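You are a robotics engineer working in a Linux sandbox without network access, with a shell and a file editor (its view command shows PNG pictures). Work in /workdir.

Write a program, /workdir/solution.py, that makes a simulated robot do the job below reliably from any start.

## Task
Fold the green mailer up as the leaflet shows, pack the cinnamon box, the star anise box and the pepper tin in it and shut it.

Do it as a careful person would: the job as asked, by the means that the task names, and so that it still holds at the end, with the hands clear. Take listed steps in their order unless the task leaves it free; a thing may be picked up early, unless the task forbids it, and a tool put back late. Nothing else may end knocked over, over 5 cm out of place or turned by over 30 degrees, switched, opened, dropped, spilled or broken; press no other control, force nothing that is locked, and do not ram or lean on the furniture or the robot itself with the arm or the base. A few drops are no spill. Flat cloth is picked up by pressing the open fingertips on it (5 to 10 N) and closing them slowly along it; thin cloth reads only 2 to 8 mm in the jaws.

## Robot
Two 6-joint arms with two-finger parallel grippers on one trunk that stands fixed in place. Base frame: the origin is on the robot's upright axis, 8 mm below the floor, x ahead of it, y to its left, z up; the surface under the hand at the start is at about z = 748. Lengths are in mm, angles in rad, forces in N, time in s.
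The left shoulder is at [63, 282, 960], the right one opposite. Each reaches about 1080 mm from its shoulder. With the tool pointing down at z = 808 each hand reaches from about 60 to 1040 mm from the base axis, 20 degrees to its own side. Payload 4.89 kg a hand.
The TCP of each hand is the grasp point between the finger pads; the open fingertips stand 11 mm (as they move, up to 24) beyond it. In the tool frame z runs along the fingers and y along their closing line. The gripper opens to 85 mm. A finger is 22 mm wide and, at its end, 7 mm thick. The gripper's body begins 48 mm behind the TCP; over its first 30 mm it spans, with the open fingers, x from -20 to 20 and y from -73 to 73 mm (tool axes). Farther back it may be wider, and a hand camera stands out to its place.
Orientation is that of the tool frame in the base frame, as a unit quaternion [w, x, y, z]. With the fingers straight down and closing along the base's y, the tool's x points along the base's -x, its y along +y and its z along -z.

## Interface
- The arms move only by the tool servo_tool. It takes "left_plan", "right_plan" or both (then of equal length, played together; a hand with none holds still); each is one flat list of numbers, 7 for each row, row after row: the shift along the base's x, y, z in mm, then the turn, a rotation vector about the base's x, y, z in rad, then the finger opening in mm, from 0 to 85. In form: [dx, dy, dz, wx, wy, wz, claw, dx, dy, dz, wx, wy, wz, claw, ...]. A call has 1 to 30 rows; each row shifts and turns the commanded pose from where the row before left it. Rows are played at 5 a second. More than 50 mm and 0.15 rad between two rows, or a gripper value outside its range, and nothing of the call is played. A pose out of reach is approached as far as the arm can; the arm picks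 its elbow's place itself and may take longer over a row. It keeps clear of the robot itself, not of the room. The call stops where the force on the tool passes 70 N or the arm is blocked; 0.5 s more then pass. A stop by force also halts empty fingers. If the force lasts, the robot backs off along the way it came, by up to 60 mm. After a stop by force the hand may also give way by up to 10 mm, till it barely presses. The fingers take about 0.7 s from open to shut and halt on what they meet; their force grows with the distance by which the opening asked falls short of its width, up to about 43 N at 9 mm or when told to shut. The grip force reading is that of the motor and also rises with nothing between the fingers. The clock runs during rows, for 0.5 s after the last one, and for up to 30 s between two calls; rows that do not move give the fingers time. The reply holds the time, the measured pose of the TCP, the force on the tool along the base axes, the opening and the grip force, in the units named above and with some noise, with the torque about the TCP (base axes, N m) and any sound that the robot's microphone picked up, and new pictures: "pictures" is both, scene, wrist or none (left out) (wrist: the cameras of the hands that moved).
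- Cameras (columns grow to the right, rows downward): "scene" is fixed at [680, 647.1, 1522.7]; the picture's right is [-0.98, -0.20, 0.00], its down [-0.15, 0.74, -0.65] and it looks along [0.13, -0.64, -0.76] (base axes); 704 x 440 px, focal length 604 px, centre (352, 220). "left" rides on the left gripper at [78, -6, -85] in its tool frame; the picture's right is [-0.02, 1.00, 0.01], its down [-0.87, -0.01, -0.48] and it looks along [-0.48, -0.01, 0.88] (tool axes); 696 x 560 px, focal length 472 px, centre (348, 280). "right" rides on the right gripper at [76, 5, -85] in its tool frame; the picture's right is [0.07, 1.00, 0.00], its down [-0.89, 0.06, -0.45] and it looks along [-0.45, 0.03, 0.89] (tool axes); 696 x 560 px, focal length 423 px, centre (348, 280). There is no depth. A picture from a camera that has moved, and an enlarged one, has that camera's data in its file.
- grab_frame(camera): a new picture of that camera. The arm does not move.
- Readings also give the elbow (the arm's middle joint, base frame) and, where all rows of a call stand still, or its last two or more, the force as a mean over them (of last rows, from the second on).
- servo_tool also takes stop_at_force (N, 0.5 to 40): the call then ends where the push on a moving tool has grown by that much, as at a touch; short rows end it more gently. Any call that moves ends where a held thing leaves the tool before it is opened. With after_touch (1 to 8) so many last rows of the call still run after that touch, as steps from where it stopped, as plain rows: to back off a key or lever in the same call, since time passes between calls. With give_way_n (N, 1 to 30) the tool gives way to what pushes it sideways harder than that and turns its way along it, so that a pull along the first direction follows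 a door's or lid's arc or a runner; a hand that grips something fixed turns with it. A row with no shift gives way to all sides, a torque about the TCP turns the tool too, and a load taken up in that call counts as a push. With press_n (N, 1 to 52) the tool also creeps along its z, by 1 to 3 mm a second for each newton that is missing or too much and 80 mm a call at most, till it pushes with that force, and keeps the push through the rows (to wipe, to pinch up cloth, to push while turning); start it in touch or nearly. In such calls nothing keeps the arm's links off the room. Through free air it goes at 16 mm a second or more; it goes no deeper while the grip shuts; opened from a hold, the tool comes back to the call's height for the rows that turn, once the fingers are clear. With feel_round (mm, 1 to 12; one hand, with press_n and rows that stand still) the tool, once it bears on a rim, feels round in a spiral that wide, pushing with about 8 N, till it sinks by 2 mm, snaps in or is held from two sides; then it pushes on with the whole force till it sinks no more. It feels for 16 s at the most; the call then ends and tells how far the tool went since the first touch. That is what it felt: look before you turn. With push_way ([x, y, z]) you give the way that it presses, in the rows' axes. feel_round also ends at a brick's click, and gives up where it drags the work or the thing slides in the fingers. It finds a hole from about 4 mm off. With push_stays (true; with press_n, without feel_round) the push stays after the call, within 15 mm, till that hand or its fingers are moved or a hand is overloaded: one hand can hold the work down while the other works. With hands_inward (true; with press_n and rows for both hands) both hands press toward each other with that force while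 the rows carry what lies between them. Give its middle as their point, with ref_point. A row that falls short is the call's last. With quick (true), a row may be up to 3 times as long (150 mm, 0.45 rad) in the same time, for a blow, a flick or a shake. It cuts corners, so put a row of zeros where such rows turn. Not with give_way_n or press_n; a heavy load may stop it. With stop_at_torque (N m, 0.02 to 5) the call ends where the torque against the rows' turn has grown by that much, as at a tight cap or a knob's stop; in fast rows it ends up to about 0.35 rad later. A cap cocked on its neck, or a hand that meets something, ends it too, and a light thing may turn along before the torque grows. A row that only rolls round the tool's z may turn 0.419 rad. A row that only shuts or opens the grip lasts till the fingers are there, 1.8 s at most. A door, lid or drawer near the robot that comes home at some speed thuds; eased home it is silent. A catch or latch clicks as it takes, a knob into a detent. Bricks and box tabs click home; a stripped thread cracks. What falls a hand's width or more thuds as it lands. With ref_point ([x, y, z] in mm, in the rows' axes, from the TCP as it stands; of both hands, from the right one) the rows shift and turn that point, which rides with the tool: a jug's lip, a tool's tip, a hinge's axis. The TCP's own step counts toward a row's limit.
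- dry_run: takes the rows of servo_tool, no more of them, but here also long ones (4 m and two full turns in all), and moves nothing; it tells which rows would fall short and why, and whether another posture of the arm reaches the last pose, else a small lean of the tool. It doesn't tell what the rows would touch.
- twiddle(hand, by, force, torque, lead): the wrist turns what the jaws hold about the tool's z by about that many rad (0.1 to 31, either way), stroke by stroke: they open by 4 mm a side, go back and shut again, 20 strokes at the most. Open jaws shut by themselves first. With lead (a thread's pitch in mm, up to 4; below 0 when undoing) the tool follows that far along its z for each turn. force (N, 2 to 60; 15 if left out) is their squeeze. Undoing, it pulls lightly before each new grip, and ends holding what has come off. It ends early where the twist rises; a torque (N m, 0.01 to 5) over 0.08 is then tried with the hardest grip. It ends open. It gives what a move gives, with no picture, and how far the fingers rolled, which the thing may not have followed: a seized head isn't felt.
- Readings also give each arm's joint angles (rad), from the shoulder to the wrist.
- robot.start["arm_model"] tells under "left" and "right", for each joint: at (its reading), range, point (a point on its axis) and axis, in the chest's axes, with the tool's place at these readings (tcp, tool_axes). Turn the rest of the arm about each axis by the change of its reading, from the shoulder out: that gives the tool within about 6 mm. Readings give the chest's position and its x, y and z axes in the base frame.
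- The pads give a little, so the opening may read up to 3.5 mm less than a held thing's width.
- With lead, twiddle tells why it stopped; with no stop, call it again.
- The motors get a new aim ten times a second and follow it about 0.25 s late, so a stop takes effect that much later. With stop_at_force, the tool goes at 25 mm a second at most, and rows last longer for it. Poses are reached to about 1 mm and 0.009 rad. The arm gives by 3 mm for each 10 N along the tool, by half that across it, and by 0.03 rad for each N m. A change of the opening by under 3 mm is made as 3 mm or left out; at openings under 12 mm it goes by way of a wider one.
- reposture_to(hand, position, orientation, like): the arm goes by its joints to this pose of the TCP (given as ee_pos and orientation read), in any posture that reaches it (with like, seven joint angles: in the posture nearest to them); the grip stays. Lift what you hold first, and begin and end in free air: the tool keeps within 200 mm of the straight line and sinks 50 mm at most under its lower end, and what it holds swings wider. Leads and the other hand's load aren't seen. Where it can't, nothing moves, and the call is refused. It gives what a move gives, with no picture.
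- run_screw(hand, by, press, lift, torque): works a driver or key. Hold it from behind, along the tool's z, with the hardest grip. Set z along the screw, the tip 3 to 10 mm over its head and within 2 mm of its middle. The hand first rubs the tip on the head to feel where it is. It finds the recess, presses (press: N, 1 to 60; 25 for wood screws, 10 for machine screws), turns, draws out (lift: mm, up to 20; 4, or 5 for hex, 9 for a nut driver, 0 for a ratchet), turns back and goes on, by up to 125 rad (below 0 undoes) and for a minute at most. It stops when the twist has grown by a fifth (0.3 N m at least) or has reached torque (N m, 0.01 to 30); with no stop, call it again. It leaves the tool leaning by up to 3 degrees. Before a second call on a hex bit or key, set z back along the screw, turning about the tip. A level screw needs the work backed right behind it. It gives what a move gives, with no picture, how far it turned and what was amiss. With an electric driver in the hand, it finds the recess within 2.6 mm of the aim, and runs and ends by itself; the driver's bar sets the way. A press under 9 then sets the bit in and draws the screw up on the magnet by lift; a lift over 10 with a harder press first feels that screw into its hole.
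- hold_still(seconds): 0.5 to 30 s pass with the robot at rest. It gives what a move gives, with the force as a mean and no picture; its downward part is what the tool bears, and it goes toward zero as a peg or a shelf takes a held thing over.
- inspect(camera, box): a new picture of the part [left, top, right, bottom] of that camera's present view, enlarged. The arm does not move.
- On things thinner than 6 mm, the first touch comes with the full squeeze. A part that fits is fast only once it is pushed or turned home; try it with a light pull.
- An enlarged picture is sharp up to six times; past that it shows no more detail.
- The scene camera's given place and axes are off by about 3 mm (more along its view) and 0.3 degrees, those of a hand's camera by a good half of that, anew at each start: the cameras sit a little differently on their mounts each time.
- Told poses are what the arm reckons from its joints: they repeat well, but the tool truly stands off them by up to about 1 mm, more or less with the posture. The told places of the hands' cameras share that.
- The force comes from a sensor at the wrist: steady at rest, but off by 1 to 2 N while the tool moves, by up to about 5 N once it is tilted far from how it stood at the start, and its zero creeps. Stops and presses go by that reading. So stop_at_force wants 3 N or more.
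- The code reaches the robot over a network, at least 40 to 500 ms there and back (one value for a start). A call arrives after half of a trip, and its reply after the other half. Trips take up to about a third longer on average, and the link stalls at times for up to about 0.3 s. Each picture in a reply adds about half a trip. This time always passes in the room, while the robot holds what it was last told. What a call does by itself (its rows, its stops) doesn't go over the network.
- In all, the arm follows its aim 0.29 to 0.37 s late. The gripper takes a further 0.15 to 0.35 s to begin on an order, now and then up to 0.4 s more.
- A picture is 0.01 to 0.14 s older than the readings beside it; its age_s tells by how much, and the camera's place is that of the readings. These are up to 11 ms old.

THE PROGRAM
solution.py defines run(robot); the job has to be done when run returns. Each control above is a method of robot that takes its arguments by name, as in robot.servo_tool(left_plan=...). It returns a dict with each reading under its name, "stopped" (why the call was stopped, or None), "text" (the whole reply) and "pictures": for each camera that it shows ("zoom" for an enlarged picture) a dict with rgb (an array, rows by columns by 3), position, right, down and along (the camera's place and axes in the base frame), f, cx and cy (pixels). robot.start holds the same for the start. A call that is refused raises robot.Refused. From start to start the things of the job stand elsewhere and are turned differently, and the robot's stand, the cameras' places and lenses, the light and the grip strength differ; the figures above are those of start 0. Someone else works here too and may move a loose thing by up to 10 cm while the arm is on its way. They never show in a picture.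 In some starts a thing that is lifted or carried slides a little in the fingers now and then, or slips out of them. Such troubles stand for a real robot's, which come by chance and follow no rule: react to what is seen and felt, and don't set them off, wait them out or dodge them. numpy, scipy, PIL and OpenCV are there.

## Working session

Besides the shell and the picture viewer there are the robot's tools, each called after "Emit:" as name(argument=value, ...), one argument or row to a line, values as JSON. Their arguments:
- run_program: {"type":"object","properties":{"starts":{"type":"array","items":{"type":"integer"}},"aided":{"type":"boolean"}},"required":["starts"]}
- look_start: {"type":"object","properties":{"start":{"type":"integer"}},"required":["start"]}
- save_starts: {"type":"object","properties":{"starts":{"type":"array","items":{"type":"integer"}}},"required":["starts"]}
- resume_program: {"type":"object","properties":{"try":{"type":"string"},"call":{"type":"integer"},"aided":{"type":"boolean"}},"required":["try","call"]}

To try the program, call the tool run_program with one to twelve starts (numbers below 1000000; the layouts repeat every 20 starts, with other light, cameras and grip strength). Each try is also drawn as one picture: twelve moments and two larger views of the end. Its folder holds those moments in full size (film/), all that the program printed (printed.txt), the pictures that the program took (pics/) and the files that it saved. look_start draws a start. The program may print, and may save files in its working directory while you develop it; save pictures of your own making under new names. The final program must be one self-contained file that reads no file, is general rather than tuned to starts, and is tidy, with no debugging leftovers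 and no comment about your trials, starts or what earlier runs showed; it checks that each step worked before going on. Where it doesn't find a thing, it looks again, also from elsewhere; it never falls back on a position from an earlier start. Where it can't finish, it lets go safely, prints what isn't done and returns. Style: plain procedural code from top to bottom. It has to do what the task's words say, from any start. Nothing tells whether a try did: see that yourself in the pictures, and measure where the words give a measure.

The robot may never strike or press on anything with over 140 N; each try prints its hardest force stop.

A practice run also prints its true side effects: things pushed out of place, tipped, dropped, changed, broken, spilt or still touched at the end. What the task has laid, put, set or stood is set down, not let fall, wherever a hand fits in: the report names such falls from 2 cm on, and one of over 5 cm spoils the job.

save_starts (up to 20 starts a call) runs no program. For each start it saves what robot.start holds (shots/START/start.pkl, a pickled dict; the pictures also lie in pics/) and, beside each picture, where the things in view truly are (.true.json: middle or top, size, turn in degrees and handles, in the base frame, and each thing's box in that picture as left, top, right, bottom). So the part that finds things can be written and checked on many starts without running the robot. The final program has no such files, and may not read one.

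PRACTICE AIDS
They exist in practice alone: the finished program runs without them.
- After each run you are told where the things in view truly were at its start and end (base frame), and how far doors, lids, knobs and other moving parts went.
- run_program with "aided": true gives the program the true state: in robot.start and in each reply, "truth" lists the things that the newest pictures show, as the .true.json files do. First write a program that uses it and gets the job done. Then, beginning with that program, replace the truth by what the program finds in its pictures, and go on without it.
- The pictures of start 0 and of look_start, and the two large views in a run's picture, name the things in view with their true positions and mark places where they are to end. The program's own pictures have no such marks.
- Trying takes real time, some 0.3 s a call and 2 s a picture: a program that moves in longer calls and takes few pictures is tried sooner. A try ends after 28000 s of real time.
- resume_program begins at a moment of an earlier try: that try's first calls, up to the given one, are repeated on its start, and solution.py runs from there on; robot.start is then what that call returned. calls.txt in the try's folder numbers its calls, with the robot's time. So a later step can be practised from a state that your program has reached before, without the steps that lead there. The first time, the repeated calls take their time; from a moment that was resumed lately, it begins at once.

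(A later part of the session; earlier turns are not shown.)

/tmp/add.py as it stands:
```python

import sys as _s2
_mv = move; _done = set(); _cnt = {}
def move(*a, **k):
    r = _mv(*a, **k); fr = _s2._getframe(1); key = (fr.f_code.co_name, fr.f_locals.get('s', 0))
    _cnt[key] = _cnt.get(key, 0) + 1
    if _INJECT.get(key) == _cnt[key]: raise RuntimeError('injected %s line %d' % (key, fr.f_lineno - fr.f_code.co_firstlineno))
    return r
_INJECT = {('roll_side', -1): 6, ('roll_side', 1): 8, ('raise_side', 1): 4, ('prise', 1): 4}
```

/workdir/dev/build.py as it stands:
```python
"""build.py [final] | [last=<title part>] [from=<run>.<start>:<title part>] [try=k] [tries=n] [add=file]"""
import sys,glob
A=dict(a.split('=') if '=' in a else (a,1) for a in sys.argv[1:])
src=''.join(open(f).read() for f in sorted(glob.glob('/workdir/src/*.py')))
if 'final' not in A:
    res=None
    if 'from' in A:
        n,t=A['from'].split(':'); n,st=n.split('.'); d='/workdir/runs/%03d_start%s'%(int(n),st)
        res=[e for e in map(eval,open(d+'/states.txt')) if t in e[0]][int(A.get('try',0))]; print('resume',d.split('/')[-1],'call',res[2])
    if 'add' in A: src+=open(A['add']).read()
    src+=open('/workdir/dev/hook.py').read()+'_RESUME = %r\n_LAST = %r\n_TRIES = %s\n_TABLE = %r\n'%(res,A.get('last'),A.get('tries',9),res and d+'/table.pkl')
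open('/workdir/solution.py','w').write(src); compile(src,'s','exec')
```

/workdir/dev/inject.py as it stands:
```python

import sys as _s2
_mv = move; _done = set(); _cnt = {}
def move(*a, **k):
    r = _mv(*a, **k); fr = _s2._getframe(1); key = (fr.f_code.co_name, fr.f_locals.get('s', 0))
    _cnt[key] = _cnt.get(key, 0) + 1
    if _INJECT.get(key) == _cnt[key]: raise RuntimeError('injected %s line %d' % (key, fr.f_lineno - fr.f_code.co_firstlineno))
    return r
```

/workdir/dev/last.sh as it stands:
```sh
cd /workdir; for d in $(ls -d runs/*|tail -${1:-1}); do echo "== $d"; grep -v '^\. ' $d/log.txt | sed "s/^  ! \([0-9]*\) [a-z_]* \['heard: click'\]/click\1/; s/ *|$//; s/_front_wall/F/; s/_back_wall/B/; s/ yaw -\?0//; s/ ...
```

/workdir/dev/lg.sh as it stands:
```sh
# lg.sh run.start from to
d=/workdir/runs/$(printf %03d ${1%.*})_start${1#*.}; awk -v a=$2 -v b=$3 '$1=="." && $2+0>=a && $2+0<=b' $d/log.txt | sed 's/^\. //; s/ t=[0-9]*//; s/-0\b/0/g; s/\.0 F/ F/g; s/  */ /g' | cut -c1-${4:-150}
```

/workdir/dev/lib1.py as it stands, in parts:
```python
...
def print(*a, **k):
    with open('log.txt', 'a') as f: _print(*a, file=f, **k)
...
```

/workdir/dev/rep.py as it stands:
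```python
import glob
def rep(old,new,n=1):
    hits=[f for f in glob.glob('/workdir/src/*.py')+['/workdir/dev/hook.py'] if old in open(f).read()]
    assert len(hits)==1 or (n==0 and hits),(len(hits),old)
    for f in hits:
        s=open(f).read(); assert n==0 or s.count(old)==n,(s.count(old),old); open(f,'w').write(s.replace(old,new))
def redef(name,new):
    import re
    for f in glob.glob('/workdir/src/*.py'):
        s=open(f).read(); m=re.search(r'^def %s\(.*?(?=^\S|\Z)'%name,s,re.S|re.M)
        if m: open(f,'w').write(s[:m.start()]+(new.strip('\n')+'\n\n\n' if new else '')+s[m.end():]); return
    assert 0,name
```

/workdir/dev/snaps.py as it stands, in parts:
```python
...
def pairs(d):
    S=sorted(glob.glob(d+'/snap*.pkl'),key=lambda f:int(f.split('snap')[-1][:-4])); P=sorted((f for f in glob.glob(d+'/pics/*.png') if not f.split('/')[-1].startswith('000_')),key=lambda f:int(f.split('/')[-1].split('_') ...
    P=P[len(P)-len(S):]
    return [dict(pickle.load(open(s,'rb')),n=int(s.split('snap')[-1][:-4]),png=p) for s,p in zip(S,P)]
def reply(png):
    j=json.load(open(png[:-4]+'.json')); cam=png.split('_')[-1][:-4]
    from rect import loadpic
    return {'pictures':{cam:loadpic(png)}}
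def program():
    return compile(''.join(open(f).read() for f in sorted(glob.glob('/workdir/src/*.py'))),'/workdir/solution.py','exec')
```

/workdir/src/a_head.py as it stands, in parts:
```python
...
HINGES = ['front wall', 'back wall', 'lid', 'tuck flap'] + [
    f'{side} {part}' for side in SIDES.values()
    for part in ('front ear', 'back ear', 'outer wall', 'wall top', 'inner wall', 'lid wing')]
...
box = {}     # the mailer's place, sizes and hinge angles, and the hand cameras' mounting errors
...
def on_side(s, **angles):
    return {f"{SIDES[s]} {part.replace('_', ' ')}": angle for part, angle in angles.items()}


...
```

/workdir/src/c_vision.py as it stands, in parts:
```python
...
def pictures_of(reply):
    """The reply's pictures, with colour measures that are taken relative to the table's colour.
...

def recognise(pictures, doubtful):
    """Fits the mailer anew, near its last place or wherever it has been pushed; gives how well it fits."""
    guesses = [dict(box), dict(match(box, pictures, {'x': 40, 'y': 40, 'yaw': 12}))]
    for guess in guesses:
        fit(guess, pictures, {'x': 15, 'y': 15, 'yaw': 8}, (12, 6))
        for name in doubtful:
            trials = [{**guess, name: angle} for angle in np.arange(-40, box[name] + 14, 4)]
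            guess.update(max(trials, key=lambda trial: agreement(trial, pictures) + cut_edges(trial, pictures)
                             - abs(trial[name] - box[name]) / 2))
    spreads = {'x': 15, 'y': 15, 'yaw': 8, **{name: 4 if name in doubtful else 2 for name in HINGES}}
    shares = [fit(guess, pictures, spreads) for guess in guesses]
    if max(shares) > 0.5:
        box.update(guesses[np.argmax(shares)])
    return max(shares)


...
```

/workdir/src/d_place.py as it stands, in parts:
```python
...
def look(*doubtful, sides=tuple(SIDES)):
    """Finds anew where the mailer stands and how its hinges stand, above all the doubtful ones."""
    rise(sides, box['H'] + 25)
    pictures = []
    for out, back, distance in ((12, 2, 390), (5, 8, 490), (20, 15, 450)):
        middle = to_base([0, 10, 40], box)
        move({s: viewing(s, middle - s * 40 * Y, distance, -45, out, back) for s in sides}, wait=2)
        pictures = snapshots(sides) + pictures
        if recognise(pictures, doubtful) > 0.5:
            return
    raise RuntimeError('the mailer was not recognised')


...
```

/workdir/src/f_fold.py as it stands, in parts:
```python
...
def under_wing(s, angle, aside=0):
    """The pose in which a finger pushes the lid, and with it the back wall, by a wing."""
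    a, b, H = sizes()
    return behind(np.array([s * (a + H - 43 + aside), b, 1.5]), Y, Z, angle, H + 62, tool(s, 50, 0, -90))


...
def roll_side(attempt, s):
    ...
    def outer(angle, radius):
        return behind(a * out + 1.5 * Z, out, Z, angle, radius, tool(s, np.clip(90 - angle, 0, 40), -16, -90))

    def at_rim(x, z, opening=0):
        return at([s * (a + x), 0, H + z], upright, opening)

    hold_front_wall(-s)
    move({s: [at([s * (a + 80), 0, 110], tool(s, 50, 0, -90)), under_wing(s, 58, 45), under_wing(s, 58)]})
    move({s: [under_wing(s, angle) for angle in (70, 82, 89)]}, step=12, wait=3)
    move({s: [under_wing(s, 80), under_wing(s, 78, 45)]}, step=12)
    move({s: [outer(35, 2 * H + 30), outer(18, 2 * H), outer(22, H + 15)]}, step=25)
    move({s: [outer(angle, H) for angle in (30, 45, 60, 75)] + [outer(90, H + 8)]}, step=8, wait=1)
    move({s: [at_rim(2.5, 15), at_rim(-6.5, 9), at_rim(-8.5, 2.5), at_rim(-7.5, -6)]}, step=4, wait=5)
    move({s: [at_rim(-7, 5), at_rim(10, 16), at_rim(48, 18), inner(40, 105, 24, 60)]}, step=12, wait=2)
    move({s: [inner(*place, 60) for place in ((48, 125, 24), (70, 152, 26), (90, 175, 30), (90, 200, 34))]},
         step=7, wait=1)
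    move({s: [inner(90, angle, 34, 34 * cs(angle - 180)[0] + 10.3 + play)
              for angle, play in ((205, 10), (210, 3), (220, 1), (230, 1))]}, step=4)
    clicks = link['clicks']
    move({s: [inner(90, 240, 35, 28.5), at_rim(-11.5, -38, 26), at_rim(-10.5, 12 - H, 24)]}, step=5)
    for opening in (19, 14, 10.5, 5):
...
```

Emit:
resume_program(
  try="070_start227",
  call=204,
  aided=true,
)

```text
start 227: the program ran to its end; ended at 591 s after 23 calls; force stops 0; side effects: none; picture: runs/071_start227/film.png
truly, at the start (base frame, mm): green mailer middle [437.0, 43.0, 745.0], turned -99.0 degrees; cinnamon box middle [435.0, 343.0, 753.0], turned 153.0 degrees; green mailer inside top [441.0, 43.0, 747.0], turned -99.0 degrees; star anise box middle [346.0, 267.0, 753.0], turned -74.0 degrees; pepper tin middle [390.0, -273.0, 753.0], turned -78.0 degrees; green mailer right lid wing middle [589.0, -73.0, 745.0], turned to 0.0 degrees (shut 90.0, open 0.0); green mailer right back ear middle [503.0, -70.0, 745.0], turned to 0.0 degrees (shut 90.0, open 0.0); green mailer lid middle [603.0, 16.0, 745.0], turned to -0.0 degrees (shut 90.0, open 0.0); green mailer back wall middle [521.0, 30.0, 745.0], turned to -0.0 degrees (shut 90.0, open 0.0); green mailer right outer wall middle [419.0, -65.0, 745.0], turned to -0.0 degrees (shut 90.0, open 0.0); green mailer right wall top middle [414.0, -97.0, 745.0], turned to -0.0 degrees (shut 90.0, open 0.0); mailer leaflet middle [800.0, -100.0, 876.0], turned -99.0 degrees; green mailer right inner wall middle [409.0, -128.0, 745.0], turned to -0.0 degrees (shut 90.0, open 0.0); green mailer tuck flap middle [681.0, 4.0, 745.0], turned to -0.0 degrees (shut 90.0, open 0.0);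 green mailer left inner wall middle [465.0, 215.0, 745.0], turned to -0.0 degrees (shut 90.0, open 0.0); green mailer left lid wing middle [618.0, 106.0, 745.0], turned to 0.0 degrees (shut 90.0, open 0.0)
truly, at the end (base frame, mm): green mailer middle [457.0, 16.0, 745.0], turned -93.0 degrees; cinnamon box middle [435.0, 343.0, 753.0], turned 153.0 degrees; green mailer inside top [462.0, 15.0, 747.0], turned -93.0 degrees; star anise box middle [559.0, 355.0, 753.0], turned 0.0 degrees; pepper tin middle [481.0, -315.0, 753.0], turned -78.0 degrees; green mailer right lid wing middle [509.0, -77.0, 858.0], turned to 1.3 degrees (shut 90.0, open 0.0); green mailer left lid wing middle [518.0, 103.0, 858.0], turned to 0.4 degrees (shut 90.0, open 0.0); green mailer tuck flap middle [514.0, 13.0, 937.0], turned to 0.0 degrees (shut 90.0, open 0.0); green mailer left inner wall middle [462.0, 114.0, 820.0], turned to 25.9 degrees (shut 90.0, open 0.0); green mailer left wall top middle [463.0, 132.0, 794.0], turned to 50.0 degrees (shut 90.0, open 0.0); green mailer lid middle [514.0, 13.0, 858.0], turned to -0.1 degrees (shut 90.0, open 0.0); green mailer right inner wall middle [449.0, -158.0, 745.0], turned to -0.0 degrees (shut 90.0, open 0.0); green mailer left outer wall middle [462.0, 114.0, 768.0], turned to 51.4 degrees (shut 90.0, open 0.0); green mailer left front ear middle [427.0, 92.0, 775.0], turned to 94.4 degrees (shut 90.0, open 0.0); green mailer right wall top middle [450.0, -126.0, 745.0], turned to -0.0 degrees (shut 90.0, open 0.0); green mailer right front ear middle [420.0, -58.0, 775.0], turned to 94.5 degrees (shut 90.0, open 0.0)
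truly, parts that move: green mailer right lid wing turns from 90 (shut) to 0 (open) degrees: 0 at the start, 0 to 6.8 on the way, 1.3 at the end; green mailer right back ear turns from 90 (shut) to 0 (open) degrees: 0 at the start, -42.1 to 172 on the way, 96.6 at the end; green mailer lid turns from 90 (shut) to 0 (open) degrees: -0 at the start, -0.4 to 6.6 on the way, -0.1 at the end; green mailer back wall turns from 90 (shut) to 0 (open) degrees: -0 at the start, -0 to 151.6 on the way, 89.7 at the end; green mailer right outer wall turns from 90 (shut) to 0 (open) degrees: -0 at the start, -0 to 1.2 on the way, 0.2 at the end; green mailer right wall top turns from 90 (shut) to 0 (open) degrees: -0 at the start, -0 to -0 on the way, -0 at the end; green mailer right inner wall turns from 90 (shut) to 0 (open) degrees: -0 at the start, -0 to -0 on the way, -0 at the end; green mailer tuck flap turns from 90 (shut) to 0 (open) degrees: -0 at the start, -0 to -0 on the way, 0 at the end
Trouble in trying to roll and lock the left side: injected ('roll_side', -1) line 28
Stopped, since the mailer was not recognised. Not done: roll and lock the left side, lift the right side, raise the right side, roll and lock the right side
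```

```bash
cd /workdir && sh dev/last.sh 1; sh dev/lg.sh 71.227 212 236 250 | sed "s/R\[[^]]*\] w[^ ]* F\[[^]]*\]//"
```

```text
== runs/071_start227
  EXC RuntimeError("injected ('roll_side', -1) line 28") roll_side:1160 move:1342;roll_side -1 @204 bw=90 fw=86 lbe=97 lfe=94 liw=25 low=51 rbe=97 rfe=94 lwt=50 |bw 74/90 low 90/51 lwt 0/50;end t=590;
212 roll_side:27  L[-96 0 69] w0 F[-2 1 0] liw=32 low=84 lwt=4 box 1 1 -1
213 roll_side:28  L[-72 1 64] w0 F[-2 -4 26] lbe=106 lfe=104 liw=18 low=91 lwt=93 box 1 1 -1
214 withdraw:9  L[-73 0 67] w12 F[-2 0 1] lbe=97 lfe=96 liw=25 lwt=70 box 1 1 -1
215 withdraw:10  L[-73 -20 120] w12 F[-1 1 0] lfe=94 lwt=50 box 1 1 -1
216 withdraw:9  fw=86 low=51 box 1 1 -1
217 withdraw:10  box 1 1 -1
218 look:2  L[-73 -19 120] w12 F[-1 1 -1] box 1 1 -1
219 look:6  L[-162 -68 267] w85 F[1 0 -1] box 1 1 -1
222 look:6  L[-175 -65 375] w85 F[1 0 -1] box 1 1 -1
225 look:6  L[-232 -27 305] w85 F[2 1 0] box 1 1 -1
```

```bash
cd /workdir && cat dev/snaps.py | head -30; ls runs/071_start227 runs/071_start227/pics | tr '\n' ' '
```

```text
"""pairs the saved program state (snapNNN.pkl) with the pictures of a run"""
import glob,pickle,json,numpy as np
from PIL import Image
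def pairs(d):
    S=sorted(glob.glob(d+'/snap*.pkl'),key=lambda f:int(f.split('snap')[-1][:-4])); P=sorted((f for f in glob.glob(d+'/pics/*.png') if not f.split('/')[-1].startswith('000_')),key=lambda f:int(f.split('/')[-1].split('_')[0]))
    P=P[len(P)-len(S):]
    return [dict(pickle.load(open(s,'rb')),n=int(s.split('snap')[-1][:-4]),png=p) for s,p in zip(S,P)]
def reply(png):
    j=json.load(open(png[:-4]+'.json')); cam=png.split('_')[-1][:-4]
    from rect import loadpic
    return {'pictures':{cam:loadpic(png)}}
def program():
    return compile(''.join(open(f).read() for f in sorted(glob.glob('/workdir/src/*.py'))),'/workdir/solution.py','exec')
runs/071_start227: calls.txt film film.png log.txt pics printed.txt snap220.pkl snap221.pkl snap223.pkl snap224.pkl snap226.pkl snap227.pkl solution.py states.txt  runs/071_start227/pics: 248_left.json 248_left.png 266_right.json 266_right.png 267_left.json 267_left.png 269_right.json 269_right.png 270_left.json 270_left.png 272_right.json 272_right.png 273_left.json 273_left.png 
```

```bash
cd /workdir && python3 - <<'EOF'
import sys,re; sys.path.insert(0,'dev')
from rep import *
rep("""    move({s: [under_wing(s, angle) for angle in (70, 82, 89)]}""","""    box['back wall'] = 89
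    move({s: [under_wing(s, angle) for angle in (70, 82, 89)]}""")
rep("""    move({s: [at_rim(2.5, 15),""","""    box.update(on_side(s, wall_top=50))
    move({s: [at_rim(2.5, 15),""")
rep("""        if recognise(pictures, doubtful) > 0.5:
            return
    raise RuntimeError('the mailer was not recognised')""","""        if recognise(pictures, doubtful) > 0.5:
            return
    if recognise(pictures, [*doubtful, *HINGES]) < 0.5:
        raise RuntimeError('the mailer was not recognised')""")
rep("np.arange(-40, box[name] + 14, 4)","np.arange(-40, box[name] + (14 if len(doubtful) < 9 else 70), 4)")
EOF
cat > /tmp/t.py <<'EOF'
import sys,time; sys.path.insert(0,'/workdir/dev')
from snaps import *
exec(program())
P=pairs('/workdir/runs/071_start227')
box.update(P[0]['box'],faces=mailer_faces)
pics=[p for e in P for p in pictures_of(reply(e['png']))]
T=P[-1]['T']
for d in (['left outer wall'],['left outer wall',*HINGES]):
    t=time.time(); print(recognise(pics,d),time.time()-t,[(n,round(box[n]),T[n]['now']) for n in HINGES if n in T and abs(box[n]-T[n]['now'])>6])
EOF
python3 /tmp/t.py; python3 dev/build.py final
```

```text
0.3781021897810219 1.1449835300445557 [('back wall', 74, 89.7), ('left outer wall', 90, 51.4), ('left wall top', 0, 50.0)]
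0.758998435054773 8.112278938293457 [('left outer wall', 92, 51.4), ('left wall top', 0, 50.0)]
```

```bash
cd /workdir && python3 - <<'EOF'
import sys,re; sys.path.insert(0,'dev')
from rep import *
rep("(14 if len(doubtful) < 9 else 70)","beyond")
rep("[*doubtful, *HINGES]","HINGES, 70")
rep('''def recognise(pictures, doubtful):
    """Fits the mailer anew, near its last place or wherever it has been pushed; gives how well it fits."""''','''def recognise(pictures, doubtful, beyond=14):
    """Fits the mailer anew, near its last place or wherever it has been pushed; gives how well it fits.
    The doubtful hinges may stand anywhere up to so far beyond their expected angles."""''')
EOF
(cat dev/inject.py; echo "_INJECT = {('roll_side', -1): 6, ('roll_side', 1): 8, ('raise_side', 1): 4, ('prise', 1): 4}") > /tmp/add.py
python3 dev/build.py "from=70.227:roll and lock the left" "last=roll and lock the right" add=/tmp/add.py
```

```text
resume 070_start227 call 204
```

Emit:
resume_program(
  try="070_start227",
  call=204,
  aided=true,
)

```text
start 227: the program ran to its end; ended at 968 s after 165 calls; force stops 0; side effects: none; picture: runs/072_start227/film.png
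truly, at the start (base frame, mm): green mailer middle [437.0, 43.0, 745.0], turned -99.0 degrees; cinnamon box middle [435.0, 343.0, 753.0], turned 153.0 degrees; green mailer inside top [441.0, 43.0, 747.0], turned -99.0 degrees; star anise box middle [346.0, 267.0, 753.0], turned -74.0 degrees; pepper tin middle [390.0, -273.0, 753.0], turned -78.0 degrees; green mailer right lid wing middle [589.0, -73.0, 745.0], turned to 0.0 degrees (shut 90.0, open 0.0); green mailer right back ear middle [503.0, -70.0, 745.0], turned to 0.0 degrees (shut 90.0, open 0.0); green mailer lid middle [603.0, 16.0, 745.0], turned to -0.0 degrees (shut 90.0, open 0.0); green mailer back wall middle [521.0, 30.0, 745.0], turned to -0.0 degrees (shut 90.0, open 0.0); green mailer right outer wall middle [419.0, -65.0, 745.0], turned to -0.0 degrees (shut 90.0, open 0.0); green mailer right wall top middle [414.0, -97.0, 745.0], turned to -0.0 degrees (shut 90.0, open 0.0); mailer leaflet middle [800.0, -100.0, 876.0], turned -99.0 degrees; green mailer right inner wall middle [409.0, -128.0, 745.0], turned to -0.0 degrees (shut 90.0, open 0.0); green mailer tuck flap middle [681.0, 4.0, 745.0], turned to -0.0 degrees (shut 90.0, open 0.0); green mailer left inner wall middle [465.0, 215.0, 745.0], turned to -0.0 degrees (shut 90.0, open 0.0); green mailer left lid wing middle [618.0, 106.0, 745.0], turned to 0.0 degrees (shut 90.0, open 0.0)
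truly, at the end (base frame, mm): green mailer middle [460.0, 19.0, 745.0], turned -91.0 degrees; cinnamon box middle [435.0, 343.0, 753.0], turned 153.0 degrees; green mailer inside top [465.0, 18.0, 747.0], turned -91.0 degrees; star anise box middle [559.0, 355.0, 753.0], turned 0.0 degrees; pepper tin middle [481.0, -315.0, 753.0], turned -78.0 degrees; green mailer right lid wing middle [515.0, -73.0, 858.0], turned to 1.2 degrees (shut 90.0, open 0.0); green mailer left lid wing middle [519.0, 108.0, 858.0], turned to 0.4 degrees (shut 90.0, open 0.0); green mailer tuck flap middle [518.0, 18.0, 937.0], turned to 0.0 degrees (shut 90.0, open 0.0); green mailer right wall top middle [459.0, -59.0, 803.0], turned to 94.6 degrees (shut 90.0, open 0.0); green mailer left wall top middle [461.0, 96.0, 803.0], turned to 94.1 degrees (shut 90.0, open 0.0); green mailer lid middle [517.0, 18.0, 858.0], turned to -0.2 degrees (shut 90.0, open 0.0); green mailer right outer wall middle [459.0, -62.0, 774.0], turned to 89.5 degrees (shut 90.0, open 0.0); green mailer left outer wall middle [461.0, 99.0, 774.0], turned to 89.5 degrees (shut 90.0, open 0.0); green mailer left inner wall middle [461.0, 92.0, 775.0], turned to 85.2 degrees (shut 90.0, open 0.0); green mailer right inner wall middle [459.0, -55.0, 774.0], turned to 84.6 degrees (shut 90.0, open 0.0); green mailer right back ear middle [491.0, -59.0, 773.0], turned to 89.5 degrees (shut 90.0, open 0.0)
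truly, parts that move: green mailer right lid wing turns from 90 (shut) to 0 (open) degrees: 0 at the start, 0 to 1.3 on the way, 1.2 at the end; green mailer right back ear turns from 90 (shut) to 0 (open) degrees: 0 at the start, 0 to 104.8 on the way, 89.5 at the end; green mailer lid turns from 90 (shut) to 0 (open) degrees: -0 at the start, -0.2 to -0 on the way, -0.2 at the end; green mailer back wall turns from 90 (shut) to 0 (open) degrees: -0 at the start, -0 to 90.2 on the way, 89.4 at the end; green mailer right outer wall turns from 90 (shut) to 0 (open) degrees: -0 at the start, -0 to 90.9 on the way, 89.5 at the end; green mailer right wall top turns from 90 (shut) to 0 (open) degrees: -0 at the start, -0.5 to 98.9 on the way, 94.6 at the end; green mailer right inner wall turns from 90 (shut) to 0 (open) degrees: -0 at the start, -0.5 to 103.4 on the way, 84.6 at the end; green mailer tuck flap turns from 90 (shut) to 0 (open) degrees: -0 at the start, -0 to -0 on the way, 0 at the end
Trouble in trying to roll and lock the left side: injected ('roll_side', -1) line 30
Trouble in trying to lift the right side: injected ('prise', 1) line 12
Trouble in trying to raise the right side: injected ('raise_side', 1) line 14
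Trouble in trying to roll and lock the right side: injected ('roll_side', 1) line 32
```

```bash
cd /workdir && sh dev/last.sh 1; python3 dev/rollstat.py 72
```

```text
== runs/072_start227
  EXC RuntimeError("injected ('roll_side', -1) line 30") roll_side:1164 move:1346;roll_side -1 @204 bw=90 fw=86 lbe=97 lfe=96 liw=25 low=51 rbe=97 rfe=94 lwt=50;click237;roll_side -1 AGAIN @221 fw=90 lbe=89 lfe=91 liw=85 low=90 lwt=94
  EXC RuntimeError("injected ('prise', 1) line 12") prise_side:1109 prise:296 move:1346;prise_side 1 @250;prise_side 1 AGAIN @266 riw=22
  EXC RuntimeError("injected ('raise_side', 1) line 14") raise_side:1127 move:1346;raise_side 1 @285 row=75 |row 43/75;raise_side 1 AGAIN @301 row=43
  EXC RuntimeError("injected ('roll_side', 1) line 32") roll_side:1166 move:1346;roll_side 1 @318 row=51 rwt=50;click357;roll_side 1 AGAIN @337 rbe=89 rfe=89 row=90 riw=85 rwt=95;end t=967;
72.227  l bw88 w0 e96,97 dx0 86/89/27F25 87/96/44 90/99/61F17 ck [3]
72.227  r bw88 w0 e95,97 dx0 88/93/25F23 90/98/39 90/98/59F4 ck [7]
```

```bash
cd /workdir
(cat dev/inject.py; echo "_INJECT = {('fold_ear', 1): 2, ('fold_ear', -1): 5, ('fold_wing', 1): 2, ('fold_flap', 0): 3, ('fold_wing', -1): 3}") > /tmp/add.py
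python3 dev/build.py add=/tmp/add.py
```

```text
(no output)
```

Emit:
run_program(
  starts=[221,229],
  aided=true,
)

```text
start 221: the program ran to its end; ended at 1374 s after 591 calls; force stops 2, the hardest at 74 N; side effects: spice mailer on the floor; star anise box on the floor; cinnamon box on the floor; pepper tin on the floor; picture: runs/073_start221/film.png
truly, at the start (base frame, mm): green mailer middle [675.0, -47.0, 737.0], turned 58.0 degrees; cinnamon box middle [544.0, 247.0, 743.0], turned -175.0 degrees; green mailer inside top [671.0, -44.0, 738.0], turned 58.0 degrees; star anise box middle [827.0, -248.0, 745.0], turned -85.0 degrees; pepper tin middle [691.0, 184.0, 744.0], turned 67.0 degrees; green mailer left inner wall middle [579.0, -201.0, 737.0], turned to 0.0 degrees (shut 90.0, open 0.0); green mailer left wall top middle [594.0, -176.0, 737.0], turned to -0.0 degrees (shut 90.0, open 0.0); green mailer left back ear middle [546.0, -100.0, 737.0], turned to 0.0 degrees (shut 90.0, open 0.0); green mailer left outer wall middle [611.0, -150.0, 737.0], turned to -0.0 degrees (shut 90.0, open 0.0); green mailer left lid wing middle [482.0, -46.0, 737.0], turned to 0.0 degrees (shut 90.0, open 0.0); green mailer left front ear middle [683.0, -187.0, 737.0], turned to -0.0 degrees (shut 90.0, open 0.0); green mailer right lid wing middle [590.0, 127.0, 737.0], turned to 0.0 degrees (shut 90.0, open 0.0); green mailer back wall middle [605.0, -3.0, 737.0], turned to -0.0 degrees (shut 90.0, open 0.0); green mailer lid middle [536.0, 40.0, 737.0], turned to -0.0 degrees (shut 90.0, open 0.0); green mailer right back ear middle [667.0, 93.0, 737.0], turned to 0.0 degrees (shut 90.0, open 0.0); green mailer front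 wall middle [745.0, -91.0, 737.0], turned to 0.0 degrees (shut 90.0, open 0.0)
truly, at the end (base frame, mm): green mailer middle [415.0, -65.0, 69.0], turned -90.0 degrees; green mailer inside top [412.0, -65.0, 72.0], turned -90.0 degrees; star anise box middle [354.0, -132.0, 5.0], turned 13.0 degrees
truly, parts that move: green mailer left inner wall turns from 90 (shut) to 0 (open) degrees: 0 at the start, 0 to 108.7 on the way, 85 at the end; green mailer left wall top turns from 90 (shut) to 0 (open) degrees: -0 at the start, -0.4 to 98.3 on the way, 94.2 at the end; green mailer left back ear turns from 90 (shut) to 0 (open) degrees: 0 at the start, -34.5 to 172 on the way, 89.5 at the end; green mailer left outer wall turns from 90 (shut) to 0 (open) degrees: -0 at the start, -0 to 91.1 on the way, 89.5 at the end; green mailer left lid wing turns from 90 (shut) to 0 (open) degrees: 0 at the start, 0 to 172 on the way, 99.2 at the end; green mailer left front ear turns from 90 (shut) to 0 (open) degrees: -0 at the start, -13.4 to 172 on the way, 89.5 at the end; green mailer right lid wing turns from 90 (shut) to 0 (open) degrees: 0 at the start, 0 to 172 on the way, 76 at the end; green mailer back wall turns from 90 (shut) to 0 (open) degrees: -0 at the start, -0 to 149.6 on the way, 90.1 at the end
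Trouble in trying to fold the right ears in: injected ('fold_ear', 1) line 15
Trouble in trying to fold the left ears in: injected ('fold_ear', -1) line 15
Trouble in trying to fold the right wing: injected ('fold_wing', 1) line 18
Trouble in trying to fold the tuck flap: injected ('fold_flap', 0) line 14
Trouble in trying to fold the left wing: injected ('fold_wing', -1) line 19
Trouble in trying to shut the lid: stopped in row 3 (right hand): the force on the tool passed its limit at 72 N (the readings are from after the stop); the commanded pose is now the measured one
Trouble in trying to shut the lid: stopped in row 4 (right hand): the force on the tool passed its limit at 74 N (the readings are from after the stop); the commanded pose is now the measured one
Trouble in trying to shut the lid: the lid did not go down to the rim
Stopped, since the mailer was not recognised. Not done: shut the lid

start 229: the program ran to its end; ended at 1271 s after 579 calls; force stops 0; side effects: star anise box on the floor; cinnamon box on the floor; pepper tin on the floor; picture: runs/073_start229/film.png
truly, at the start (base frame, mm): green mailer middle [584.0, 18.0, 732.0], turned -100.0 degrees; cinnamon box middle [738.0, 213.0, 739.0], turned 139.0 degrees; green mailer inside top [589.0, 18.0, 733.0], turned -100.0 degrees; star anise box middle [603.0, 369.0, 739.0], turned 61.0 degrees; pepper tin middle [618.0, -360.0, 739.0], turned 90.0 degrees; green mailer left inner wall middle [618.0, 202.0, 732.0], turned to -0.0 degrees (shut 90.0, open 0.0); green mailer left front ear middle [523.0, 141.0, 732.0], turned to -0.0 degrees (shut 90.0, open 0.0); green mailer left wall top middle [612.0, 170.0, 732.0], turned to -0.0 degrees (shut 90.0, open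 0.0); green mailer right inner wall middle [551.0, -165.0, 732.0], turned to -0.0 degrees (shut 90.0, open 0.0); green mailer right wall top middle [557.0, -133.0, 732.0], turned to -0.0 degrees (shut 90.0, open 0.0); green mailer right outer wall middle [563.0, -100.0, 732.0], turned to -0.0 degrees (shut 90.0, open 0.0); green mailer left outer wall middle [606.0, 136.0, 732.0], turned to -0.0 degrees (shut 90.0, open 0.0); green mailer right front ear middle [484.0, -74.0, 732.0], turned to -0.0 degrees (shut 90.0, open 0.0); green mailer right back ear middle [646.0, -104.0, 732.0], turned to 0.0 degrees (shut 90.0, open 0.0); green mailer left back ear middle [685.0, 111.0, 732.0], turned to 0.0 degrees (shut 90.0, open 0.0); green mailer front wall middle [502.0, 33.0, 732.0], turned to 0.0 degrees (shut 90.0, open 0.0)
truly, at the end (base frame, mm): green mailer middle [437.0, -245.0, 72.0], turned -87.0 degrees; green mailer inside top [433.0, -245.0, 74.0], turned -87.0 degrees; pepper tin middle [347.0, -189.0, -1.0], turned -31.0 degrees
truly, parts that move: green mailer left inner wall turns from 90 (shut) to 0 (open) degrees: -0 at the start, -0 to 99.8 on the way, 85.7 at the end; green mailer left front ear turns from 90 (shut) to 0 (open) degrees: -0 at the start, -6.7 to 172 on the way, 89.5 at the end; green mailer left wall top turns from 90 (shut) to 0 (open) degrees: -0 at the start, -0.5 to 98.2 on the way, 93.6 at the end; green mailer right inner wall turns from 90 (shut) to 0 (open) degrees: -0 at the start, -0 to 99.2 on the way, 85.3 at the end; green mailer right wall top turns from 90 (shut) to 0 (open) degrees: -0 at the start, -0 to 98.4 on the way, 94 at the end; green mailer right outer wall turns from 90 (shut) to 0 (open) degrees: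 -0 at the start, -0 to 90.8 on the way, 89.6 at the end; green mailer left outer wall turns from 90 (shut) to 0 (open) degrees: -0 at the start, -0.1 to 90.8 on the way, 89.6 at the end; green mailer right front ear turns from 90 (shut) to 0 (open) degrees: -0 at the start, -6.7 to 172 on the way, 89.5 at the end
Trouble in trying to fold the right ears in: injected ('fold_ear', 1) line 15
Trouble in trying to fold the left ears in: injected ('fold_ear', -1) line 15
Trouble in trying to fold the right wing: injected ('fold_wing', 1) line 18
Trouble in trying to fold the tuck flap: injected ('fold_flap', 0) line 14
Trouble in trying to fold the left wing: injected ('fold_wing', -1) line 19
Trouble in trying to shut the lid: the lid did not go down to the rim
Trouble in trying to shut the lid: the lid did not go down to the rim
Trouble in trying to shut the lid: the lid did not go down to the rim
Stopped, since the mailer was not recognised. Not done: shut the lid
```

```bash
cd /workdir && sh dev/last.sh 2; python3 dev/rollstat.py 73
```

```text
== runs/073_start221
prepare @0  | err -2 -0 -0  site 532 -20 abH [93.9 55.5 54.6] off [ 0.4  0.  -0.7 -1.3];priseF @60 fw=30 | err 2 -1 -0 ;creaseB @102 fw=47 bw=28;raise_lid @122 bw=43;make_room @134;standB @149 bw=150 lbe=-16 rbe=-16 |bw 91/150;standF @164 fw=85 bw=89
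  EXC RuntimeError("injected ('fold_ear', 1) line 15") fold_ears:1099 fold_ear:1091 move:1346;fold_ears 1 @178 bw=73 rbe=100 |rfe 84/-1;fold_ears 1 AGAIN @193 rfe=100
  EXC RuntimeError("injected ('fold_ear', -1) line 15") fold_ears:1099 fold_ear:1091 move:1346;fold_ears -1 @207 lbe=96 lfe=99 | err 2 -1 -0 ;fold_ears -1 AGAIN @224;prise_side -1 @238 liw=20 | err 2 -1 -0 ;raise_side -1 @256 low=40;click294;roll_side -1 @274 fw=91 bw=89 low=88 lbe=91 lfe=89 liw=85 lwt=94;prise_side 1 @306 riw=20 | err 2 -1 0 ;raise_side 1 @323 row=42;click359;roll_side 1 @341 rbe=90 rfe=89 riw=85 rwt=94 row=90;pack star @371  | lies 45 22 11 aim 46 24;pack pepp @391  | lies -45 28 10 aim -46 26;pack cinn @411  | lies 1 4 9 yaw -1 aim 2 4
  EXC RuntimeError("injected ('fold_wing', 1) line 18") fold_wing:1204 move:1346;fold_wing 1 @432 rlw=68 | err 2 -1 0 ;fold_wing 1 AGAIN @445 rlw=96
  EXC RuntimeError("injected ('fold_flap', 0) line 14") fold_flap:1231 move:1346;fold_flap @459 l=-11 rlw=76 tf=49 |tf 30/49 rlw 99/76
  MOVED 475 star 567 -63 748 > 555 -66 748 rel -46 78 100;fold_flap AGAIN @473 tf=63 |rlw 98/76
  EXC RuntimeError("injected ('fold_wing', -1) line 19") fold_wing:1205 move:1346;fold_wing -1 @491 llw=94 |rlw 98/76;fold_wing -1 AGAIN @505 llw=99 |rlw 98/76
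  ! 531 shut_lid stopped in row 3 (right hand): the force on the tool passed its limit at 72 N (the readings are from after the
  EXC RuntimeError('stopped in row 3 (right hand): the force on the tool passed its limit at 72 N (the readings are  shut_lid:1265 move:1344 move:256
  MOVED 531 pepp 519 25 747 > 513 26 747 rel -46 7 100;shut_lid @519 l=9 tf=71 | err 1 -11 -0 rlw 98/76
  ! 552 shut_lid stopped in row 4 (right hand): the force on the tool passed its limit at 74 N (the readings are from after the
  EXC RuntimeError('stopped in row 4 (right hand): the force on the tool passed its limit at 74 N (the readings are  shut_lid:1265 move:1344 move:256;shut_lid AGAIN @540  | err 1 -9 -0 rlw 98/76
  MOVED 568 pepp 480 28 754 > 424 18 735 rel -35 44 101 tilt 20
  MOVED 569 star 461 -66 744 > 449 -67 743 rel 42 -43 94 tilt 11
  MOVED 569 pepp 424 18 735 > 412 17 738 rel -34 26 108 tilt 11
  MOVED 574 cinn 441 -22 737 > 430 -22 734 rel 1 -6 135 tilt 20
  MOVED 574 star 447 -67 738 > 433 -67 734 rel 46 -10 135 tilt 20
  MOVED 574 pepp 412 17 728 > 403 17 727 rel -38 21 142 tilt 20
  MOVED 575 cinn 430 -22 734 > 430 -102 773 rel 1 -7 136 tilt 21
  MOVED 575 star 433 -67 734 > 433 -147 773 rel 46 -10 136 tilt 21
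  MOVED 575 pepp 403 17 727 > 403 -63 766 rel -38 20 143 tilt 21
  EXC RuntimeError('the lid did not go down to the rim') shut_lid:1271
  MOVED 576 cinn 430 -102 773 > 430 -101 730 rel 1 -6 135 tilt 20
  MOVED 576 star 433 -147 773 > 432 -146 730 rel 46 -8 135 tilt 20
  MOVED 576 pepp 403 -63 766 > 402 -62 723 rel -38 22 142 tilt 20
  MOVED 577 star 432 -146 730 > 432 -147 734 rel 47 -8 131 tilt 16
  MOVED 577 pepp 402 -62 723 > 402 -62 728 rel -38 22 137 tilt 16
  MOVED 578 cinn 430 -101 733 > 345 -92 3 rel 328 408 760 tilt 180
  MOVED 578 star 432 -147 734 > 354 -132 5 rel 296 394 784 tilt 180
  MOVED 578 pepp 402 -62 728 > 150 642 23 rel 906 593 305 tilt 104
  ! 579 withdraw ['heard: thud, thud, thud']
  MOVED 579 pepp 150 642 23 > -319 1462 4 rel 1753 678 -106;shut_lid AGAIN AGAIN @561 l=5 tf=91 | err 45 -45 1 l 90/5 rlw 98/76;end t=1373;
== runs/073_start229
prepare @0  | site 570 13 abH [89.7 53.9 60.5] off [ 0.7  0.4 -0.4 -1.1];priseF @34 fw=26;creaseB @58 fw=45 bw=27;raise_lid @78 bw=44;make_room @90 fw=50;standB @105 bw=150 lbe=-18 rbe=-18 |bw 92/150;standF @120 fw=83 bw=90
  EXC RuntimeError("injected ('fold_ear', 1) line 15") fold_ears:1099 fold_ear:1091 move:1346;fold_ears 1 @134 bw=70 rbe=99 |rfe 84/-1;fold_ears 1 AGAIN @149 rfe=99
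  EXC RuntimeError("injected ('fold_ear', -1) line 15") fold_ears:1099 fold_ear:1091 move:1346;fold_ears -1 @163 lbe=95 lfe=99;fold_ears -1 AGAIN @180;prise_side -1 @194 liw=24;raise_side -1 @212 low=40;click246;roll_side -1 @230 fw=89 bw=89 lbe=90 lfe=89 liw=85 low=90 lwt=95;prise_side 1 @259 riw=21;raise_side 1 @276 row=43;click311;roll_side 1 @294 rbe=89 rfe=89 riw=84 rwt=95 row=88;pack star @323  | lies 45 24 10 aim 44 21;pack pepp @345  | lies -45 23 10 aim -45 23
  MOVED 378 cinn 751 290 775 > 605 245 739 rel -32 64 114
  ! 379 lay_in stopped in row 12 (left hand): the held thing left the tool; the commanded pose is now the measured one;pack cinn @370  | lies 2 4 10 aim 2 4
  EXC RuntimeError("injected ('fold_wing', 1) line 18") fold_wing:1204 move:1346;fold_wing 1 @406 rlw=70;fold_wing 1 AGAIN @419 rlw=96
  EXC RuntimeError("injected ('fold_flap', 0) line 14") fold_flap:1231 move:1346;fold_flap @433 l=-9 rlw=76 tf=48 |tf 33/48 rlw 100/76
  MOVED 449 star 607 -35 742 > 595 -32 742 rel -36 79 102;fold_flap AGAIN @447 tf=60 |rlw 100/76
  EXC RuntimeError("injected ('fold_wing', -1) line 19") fold_wing:1205 move:1346;fold_wing -1 @465 l=-6 llw=90 |rlw 99/76;fold_wing -1 AGAIN @479 l=-1 llw=97 |rlw 99/76
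  MOVED 500 star 568 -34 742 > 560 -34 742 rel 47 37 96
  MOVED 503 star 560 -34 742 > 545 -33 742 rel 47 6 103
  MOVED 503 pepp 563 59 742 > 553 60 742 rel 106 -6 35
  MOVED 508 cinn 530 12 742 > 516 10 754 rel 3 23 116 tilt 4
  MOVED 508 star 545 -33 742 > 531 -36 755 rel 48 7 115 tilt 4
  MOVED 508 pepp 553 60 742 > 539 58 756 rel -46 1 113 tilt 4
  MOVED 509 cinn 516 10 754 > 517 -10 763 rel 2 22 115 tilt 4
  MOVED 509 star 531 -36 755 > 532 -56 764 rel 48 6 114 tilt 4
  MOVED 509 pepp 539 58 756 > 539 38 765 rel -46 1 113 tilt 4
  MOVED 510 cinn 517 -10 763 > 515 -69 794 rel 3 22 116 tilt 4
  MOVED 510 star 532 -56 764 > 530 -115 795 rel 48 6 115 tilt 4
  MOVED 510 pepp 539 38 765 > 538 -21 796 rel -46 0 114 tilt 4
  EXC RuntimeError('the lid did not go down to the rim') shut_lid:1271
  MOVED 511 cinn 515 -69 794 > 526 -72 742 rel 5 11 168
  MOVED 511 star 530 -115 795 > 541 -117 742 rel 50 -5 168
  MOVED 511 pepp 538 -21 796 > 549 -24 742 rel -43 -11 168;shut_lid @493 l=8 tf=83 | err 1 -13 -2 rlw 99/76
  MOVED 525 cinn 524 -72 742 > 505 -73 742 rel 82 -33 70
  MOVED 525 star 540 -117 742 > 522 -119 742 rel 42 -43 97
  MOVED 527 star 522 -119 742 > 516 -120 742 rel 50 33 101
  MOVED 531 star 516 -119 742 > 500 -118 742 rel 49 9 103
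  MOVED 531 pepp 521 -22 742 > 505 -21 742 rel -48 4 104
  MOVED 537 cinn 485 -71 750 > 473 -74 757 rel 3 26 111 tilt 1
  MOVED 537 star 502 -118 747 > 490 -121 757 rel 50 10 111 tilt 1
  MOVED 537 pepp 507 -21 747 > 496 -23 757 rel -48 3 111 tilt 1
  MOVED 539 cinn 474 -74 757 > 475 -153 797 rel 2 26 112 tilt 2
  MOVED 539 star 491 -122 758 > 491 -201 797 rel 51 10 112 tilt 2
  MOVED 539 pepp 497 -24 758 > 498 -103 798 rel -47 3 111 tilt 2
  EXC RuntimeError('the lid did not go down to the rim') shut_lid:1271
  MOVED 540 cinn 475 -153 797 > 485 -157 768 rel 6 16 142 tilt 5
  MOVED 540 star 491 -201 797 > 501 -204 770 rel 54 0 140 tilt 5
  MOVED 540 pepp 498 -103 798 > 508 -107 769 rel -43 -7 141 tilt 5
  MOVED 541 cinn 485 -157 768 > 484 -157 837 rel 6 17 143 tilt 5
  MOVED 541 star 501 -204 770 > 500 -204 840 rel 54 1 140 tilt 5
  MOVED 541 pepp 508 -107 769 > 507 -107 838 rel -43 -7 142 tilt 5
  MOVED 545 cinn 484 -157 837 > 483 -158 742 rel -24 8 270
  MOVED 545 star 500 -204 840 > 495 -204 742 rel -1 -32 261
  MOVED 545 pepp 507 -107 838 > 508 -110 742 rel -75 24 282
  ! 546 look ['heard: thud'];shut_lid AGAIN @522  | err 1 -11 -2 rlw 99/76
  MOVED 551 cinn 480 -159 742 > 453 -159 742 rel 3 26 115
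  MOVED 551 star 493 -205 742 > 466 -206 742 rel 47 -49 102
  MOVED 552 cinn 453 -159 742 > 409 -157 758 rel 2 69 95 tilt 14
  MOVED 552 star 466 -206 742 > 422 -204 755 rel 49 56 100 tilt 14
  MOVED 552 pepp 475 -108 742 > 431 -106 754 rel -49 47 101 tilt 14
  MOVED 553 cinn 409 -157 758 > 403 -157 749 rel 2 94 71 tilt 9
  MOVED 553 star 422 -204 755 > 416 -204 747 rel 49 83 78 tilt 9
  MOVED 553 pepp 431 -106 754 > 425 -106 746 rel -49 75 82 tilt 9
  MOVED 554 cinn 403 -157 749 > 400 -157 742 rel 2 106 62
  MOVED 554 star 416 -204 747 > 414 -204 742 rel 49 94 69
  MOVED 554 pepp 425 -106 746 > 423 -106 742 rel -49 86 73
  MOVED 557 cinn 400 -157 742 > 374 -159 739 rel 4 84 97 tilt 4
  MOVED 557 star 414 -204 742 > 383 -207 739 rel 52 75 97 tilt 4
  MOVED 557 pepp 423 -106 742 > 398 -106 741 rel -49 60 94 tilt 4
  MOVED 562 cinn 373 -159 735 > 369 -160 772 rel 5 84 97
  MOVED 562 star 382 -207 737 > 378 -207 772 rel 52 75 98
  MOVED 562 pepp 397 -106 739 > 394 -106 772 rel -49 60 97
  MOVED 563 cinn 369 -160 772 > 368 -239 813 rel 4 84 97
  MOVED 563 star 378 -207 772 > 377 -287 812 rel 52 75 98
  MOVED 563 pepp 394 -106 772 > 393 -186 813 rel -49 60 97
  EXC RuntimeError('the lid did not go down to the rim') shut_lid:1271
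  MOVED 564 cinn 368 -239 813 > 369 -239 742 rel 4 84 98
  MOVED 564 star 377 -287 812 > 378 -287 741 rel 52 74 99
  MOVED 564 pepp 393 -186 813 > 394 -186 742 rel -49 59 98
  MOVED 566 cinn 370 -240 743 > 379 -240 736 rel 5 73 174 tilt 9
  MOVED 566 star 378 -287 743 > 388 -288 738 rel 53 63 172 tilt 9
  MOVED 566 pepp 394 -186 743 > 404 -187 740 rel -48 48 170 tilt 9
  MOVED 570 cinn 379 -240 736 > 309 -218 5 rel 168 24 996 tilt 90
  MOVED 570 star 388 -288 738 > 293 -276 15 rel 218 -4 974 tilt 146
  MOVED 570 pepp 404 -187 740 > 347 -189 -1 rel 122 16 1009 tilt 180
  ! 571 look ['heard: thud, thud, thud'];shut_lid AGAIN AGAIN @548 l=-31 tf=71 | err 90 -51 3 l 90/-30 tf 90/72 rlw 99/76;end t=1270;
73.221 94 56 55 l bw89 w0 e111,110 dx-1 91/89/17F29 88/98/44 88/98/61F10 ck [6]
73.221 94 56 55 r bw89 w1 e109,110 dx2 91/92/13F26 90/98/39 90/98/61F5 ck [5]
73.229 90 54 60 l bw89 w0 e106,106 dx-3 91/91/19F24 88/93/48 88/98/62F12 ck [3]
73.229 90 54 60 r bw89 w1 e103,103 dx0 91/95/18F21 88/98/38 88/98/62F12 ck [4]
```

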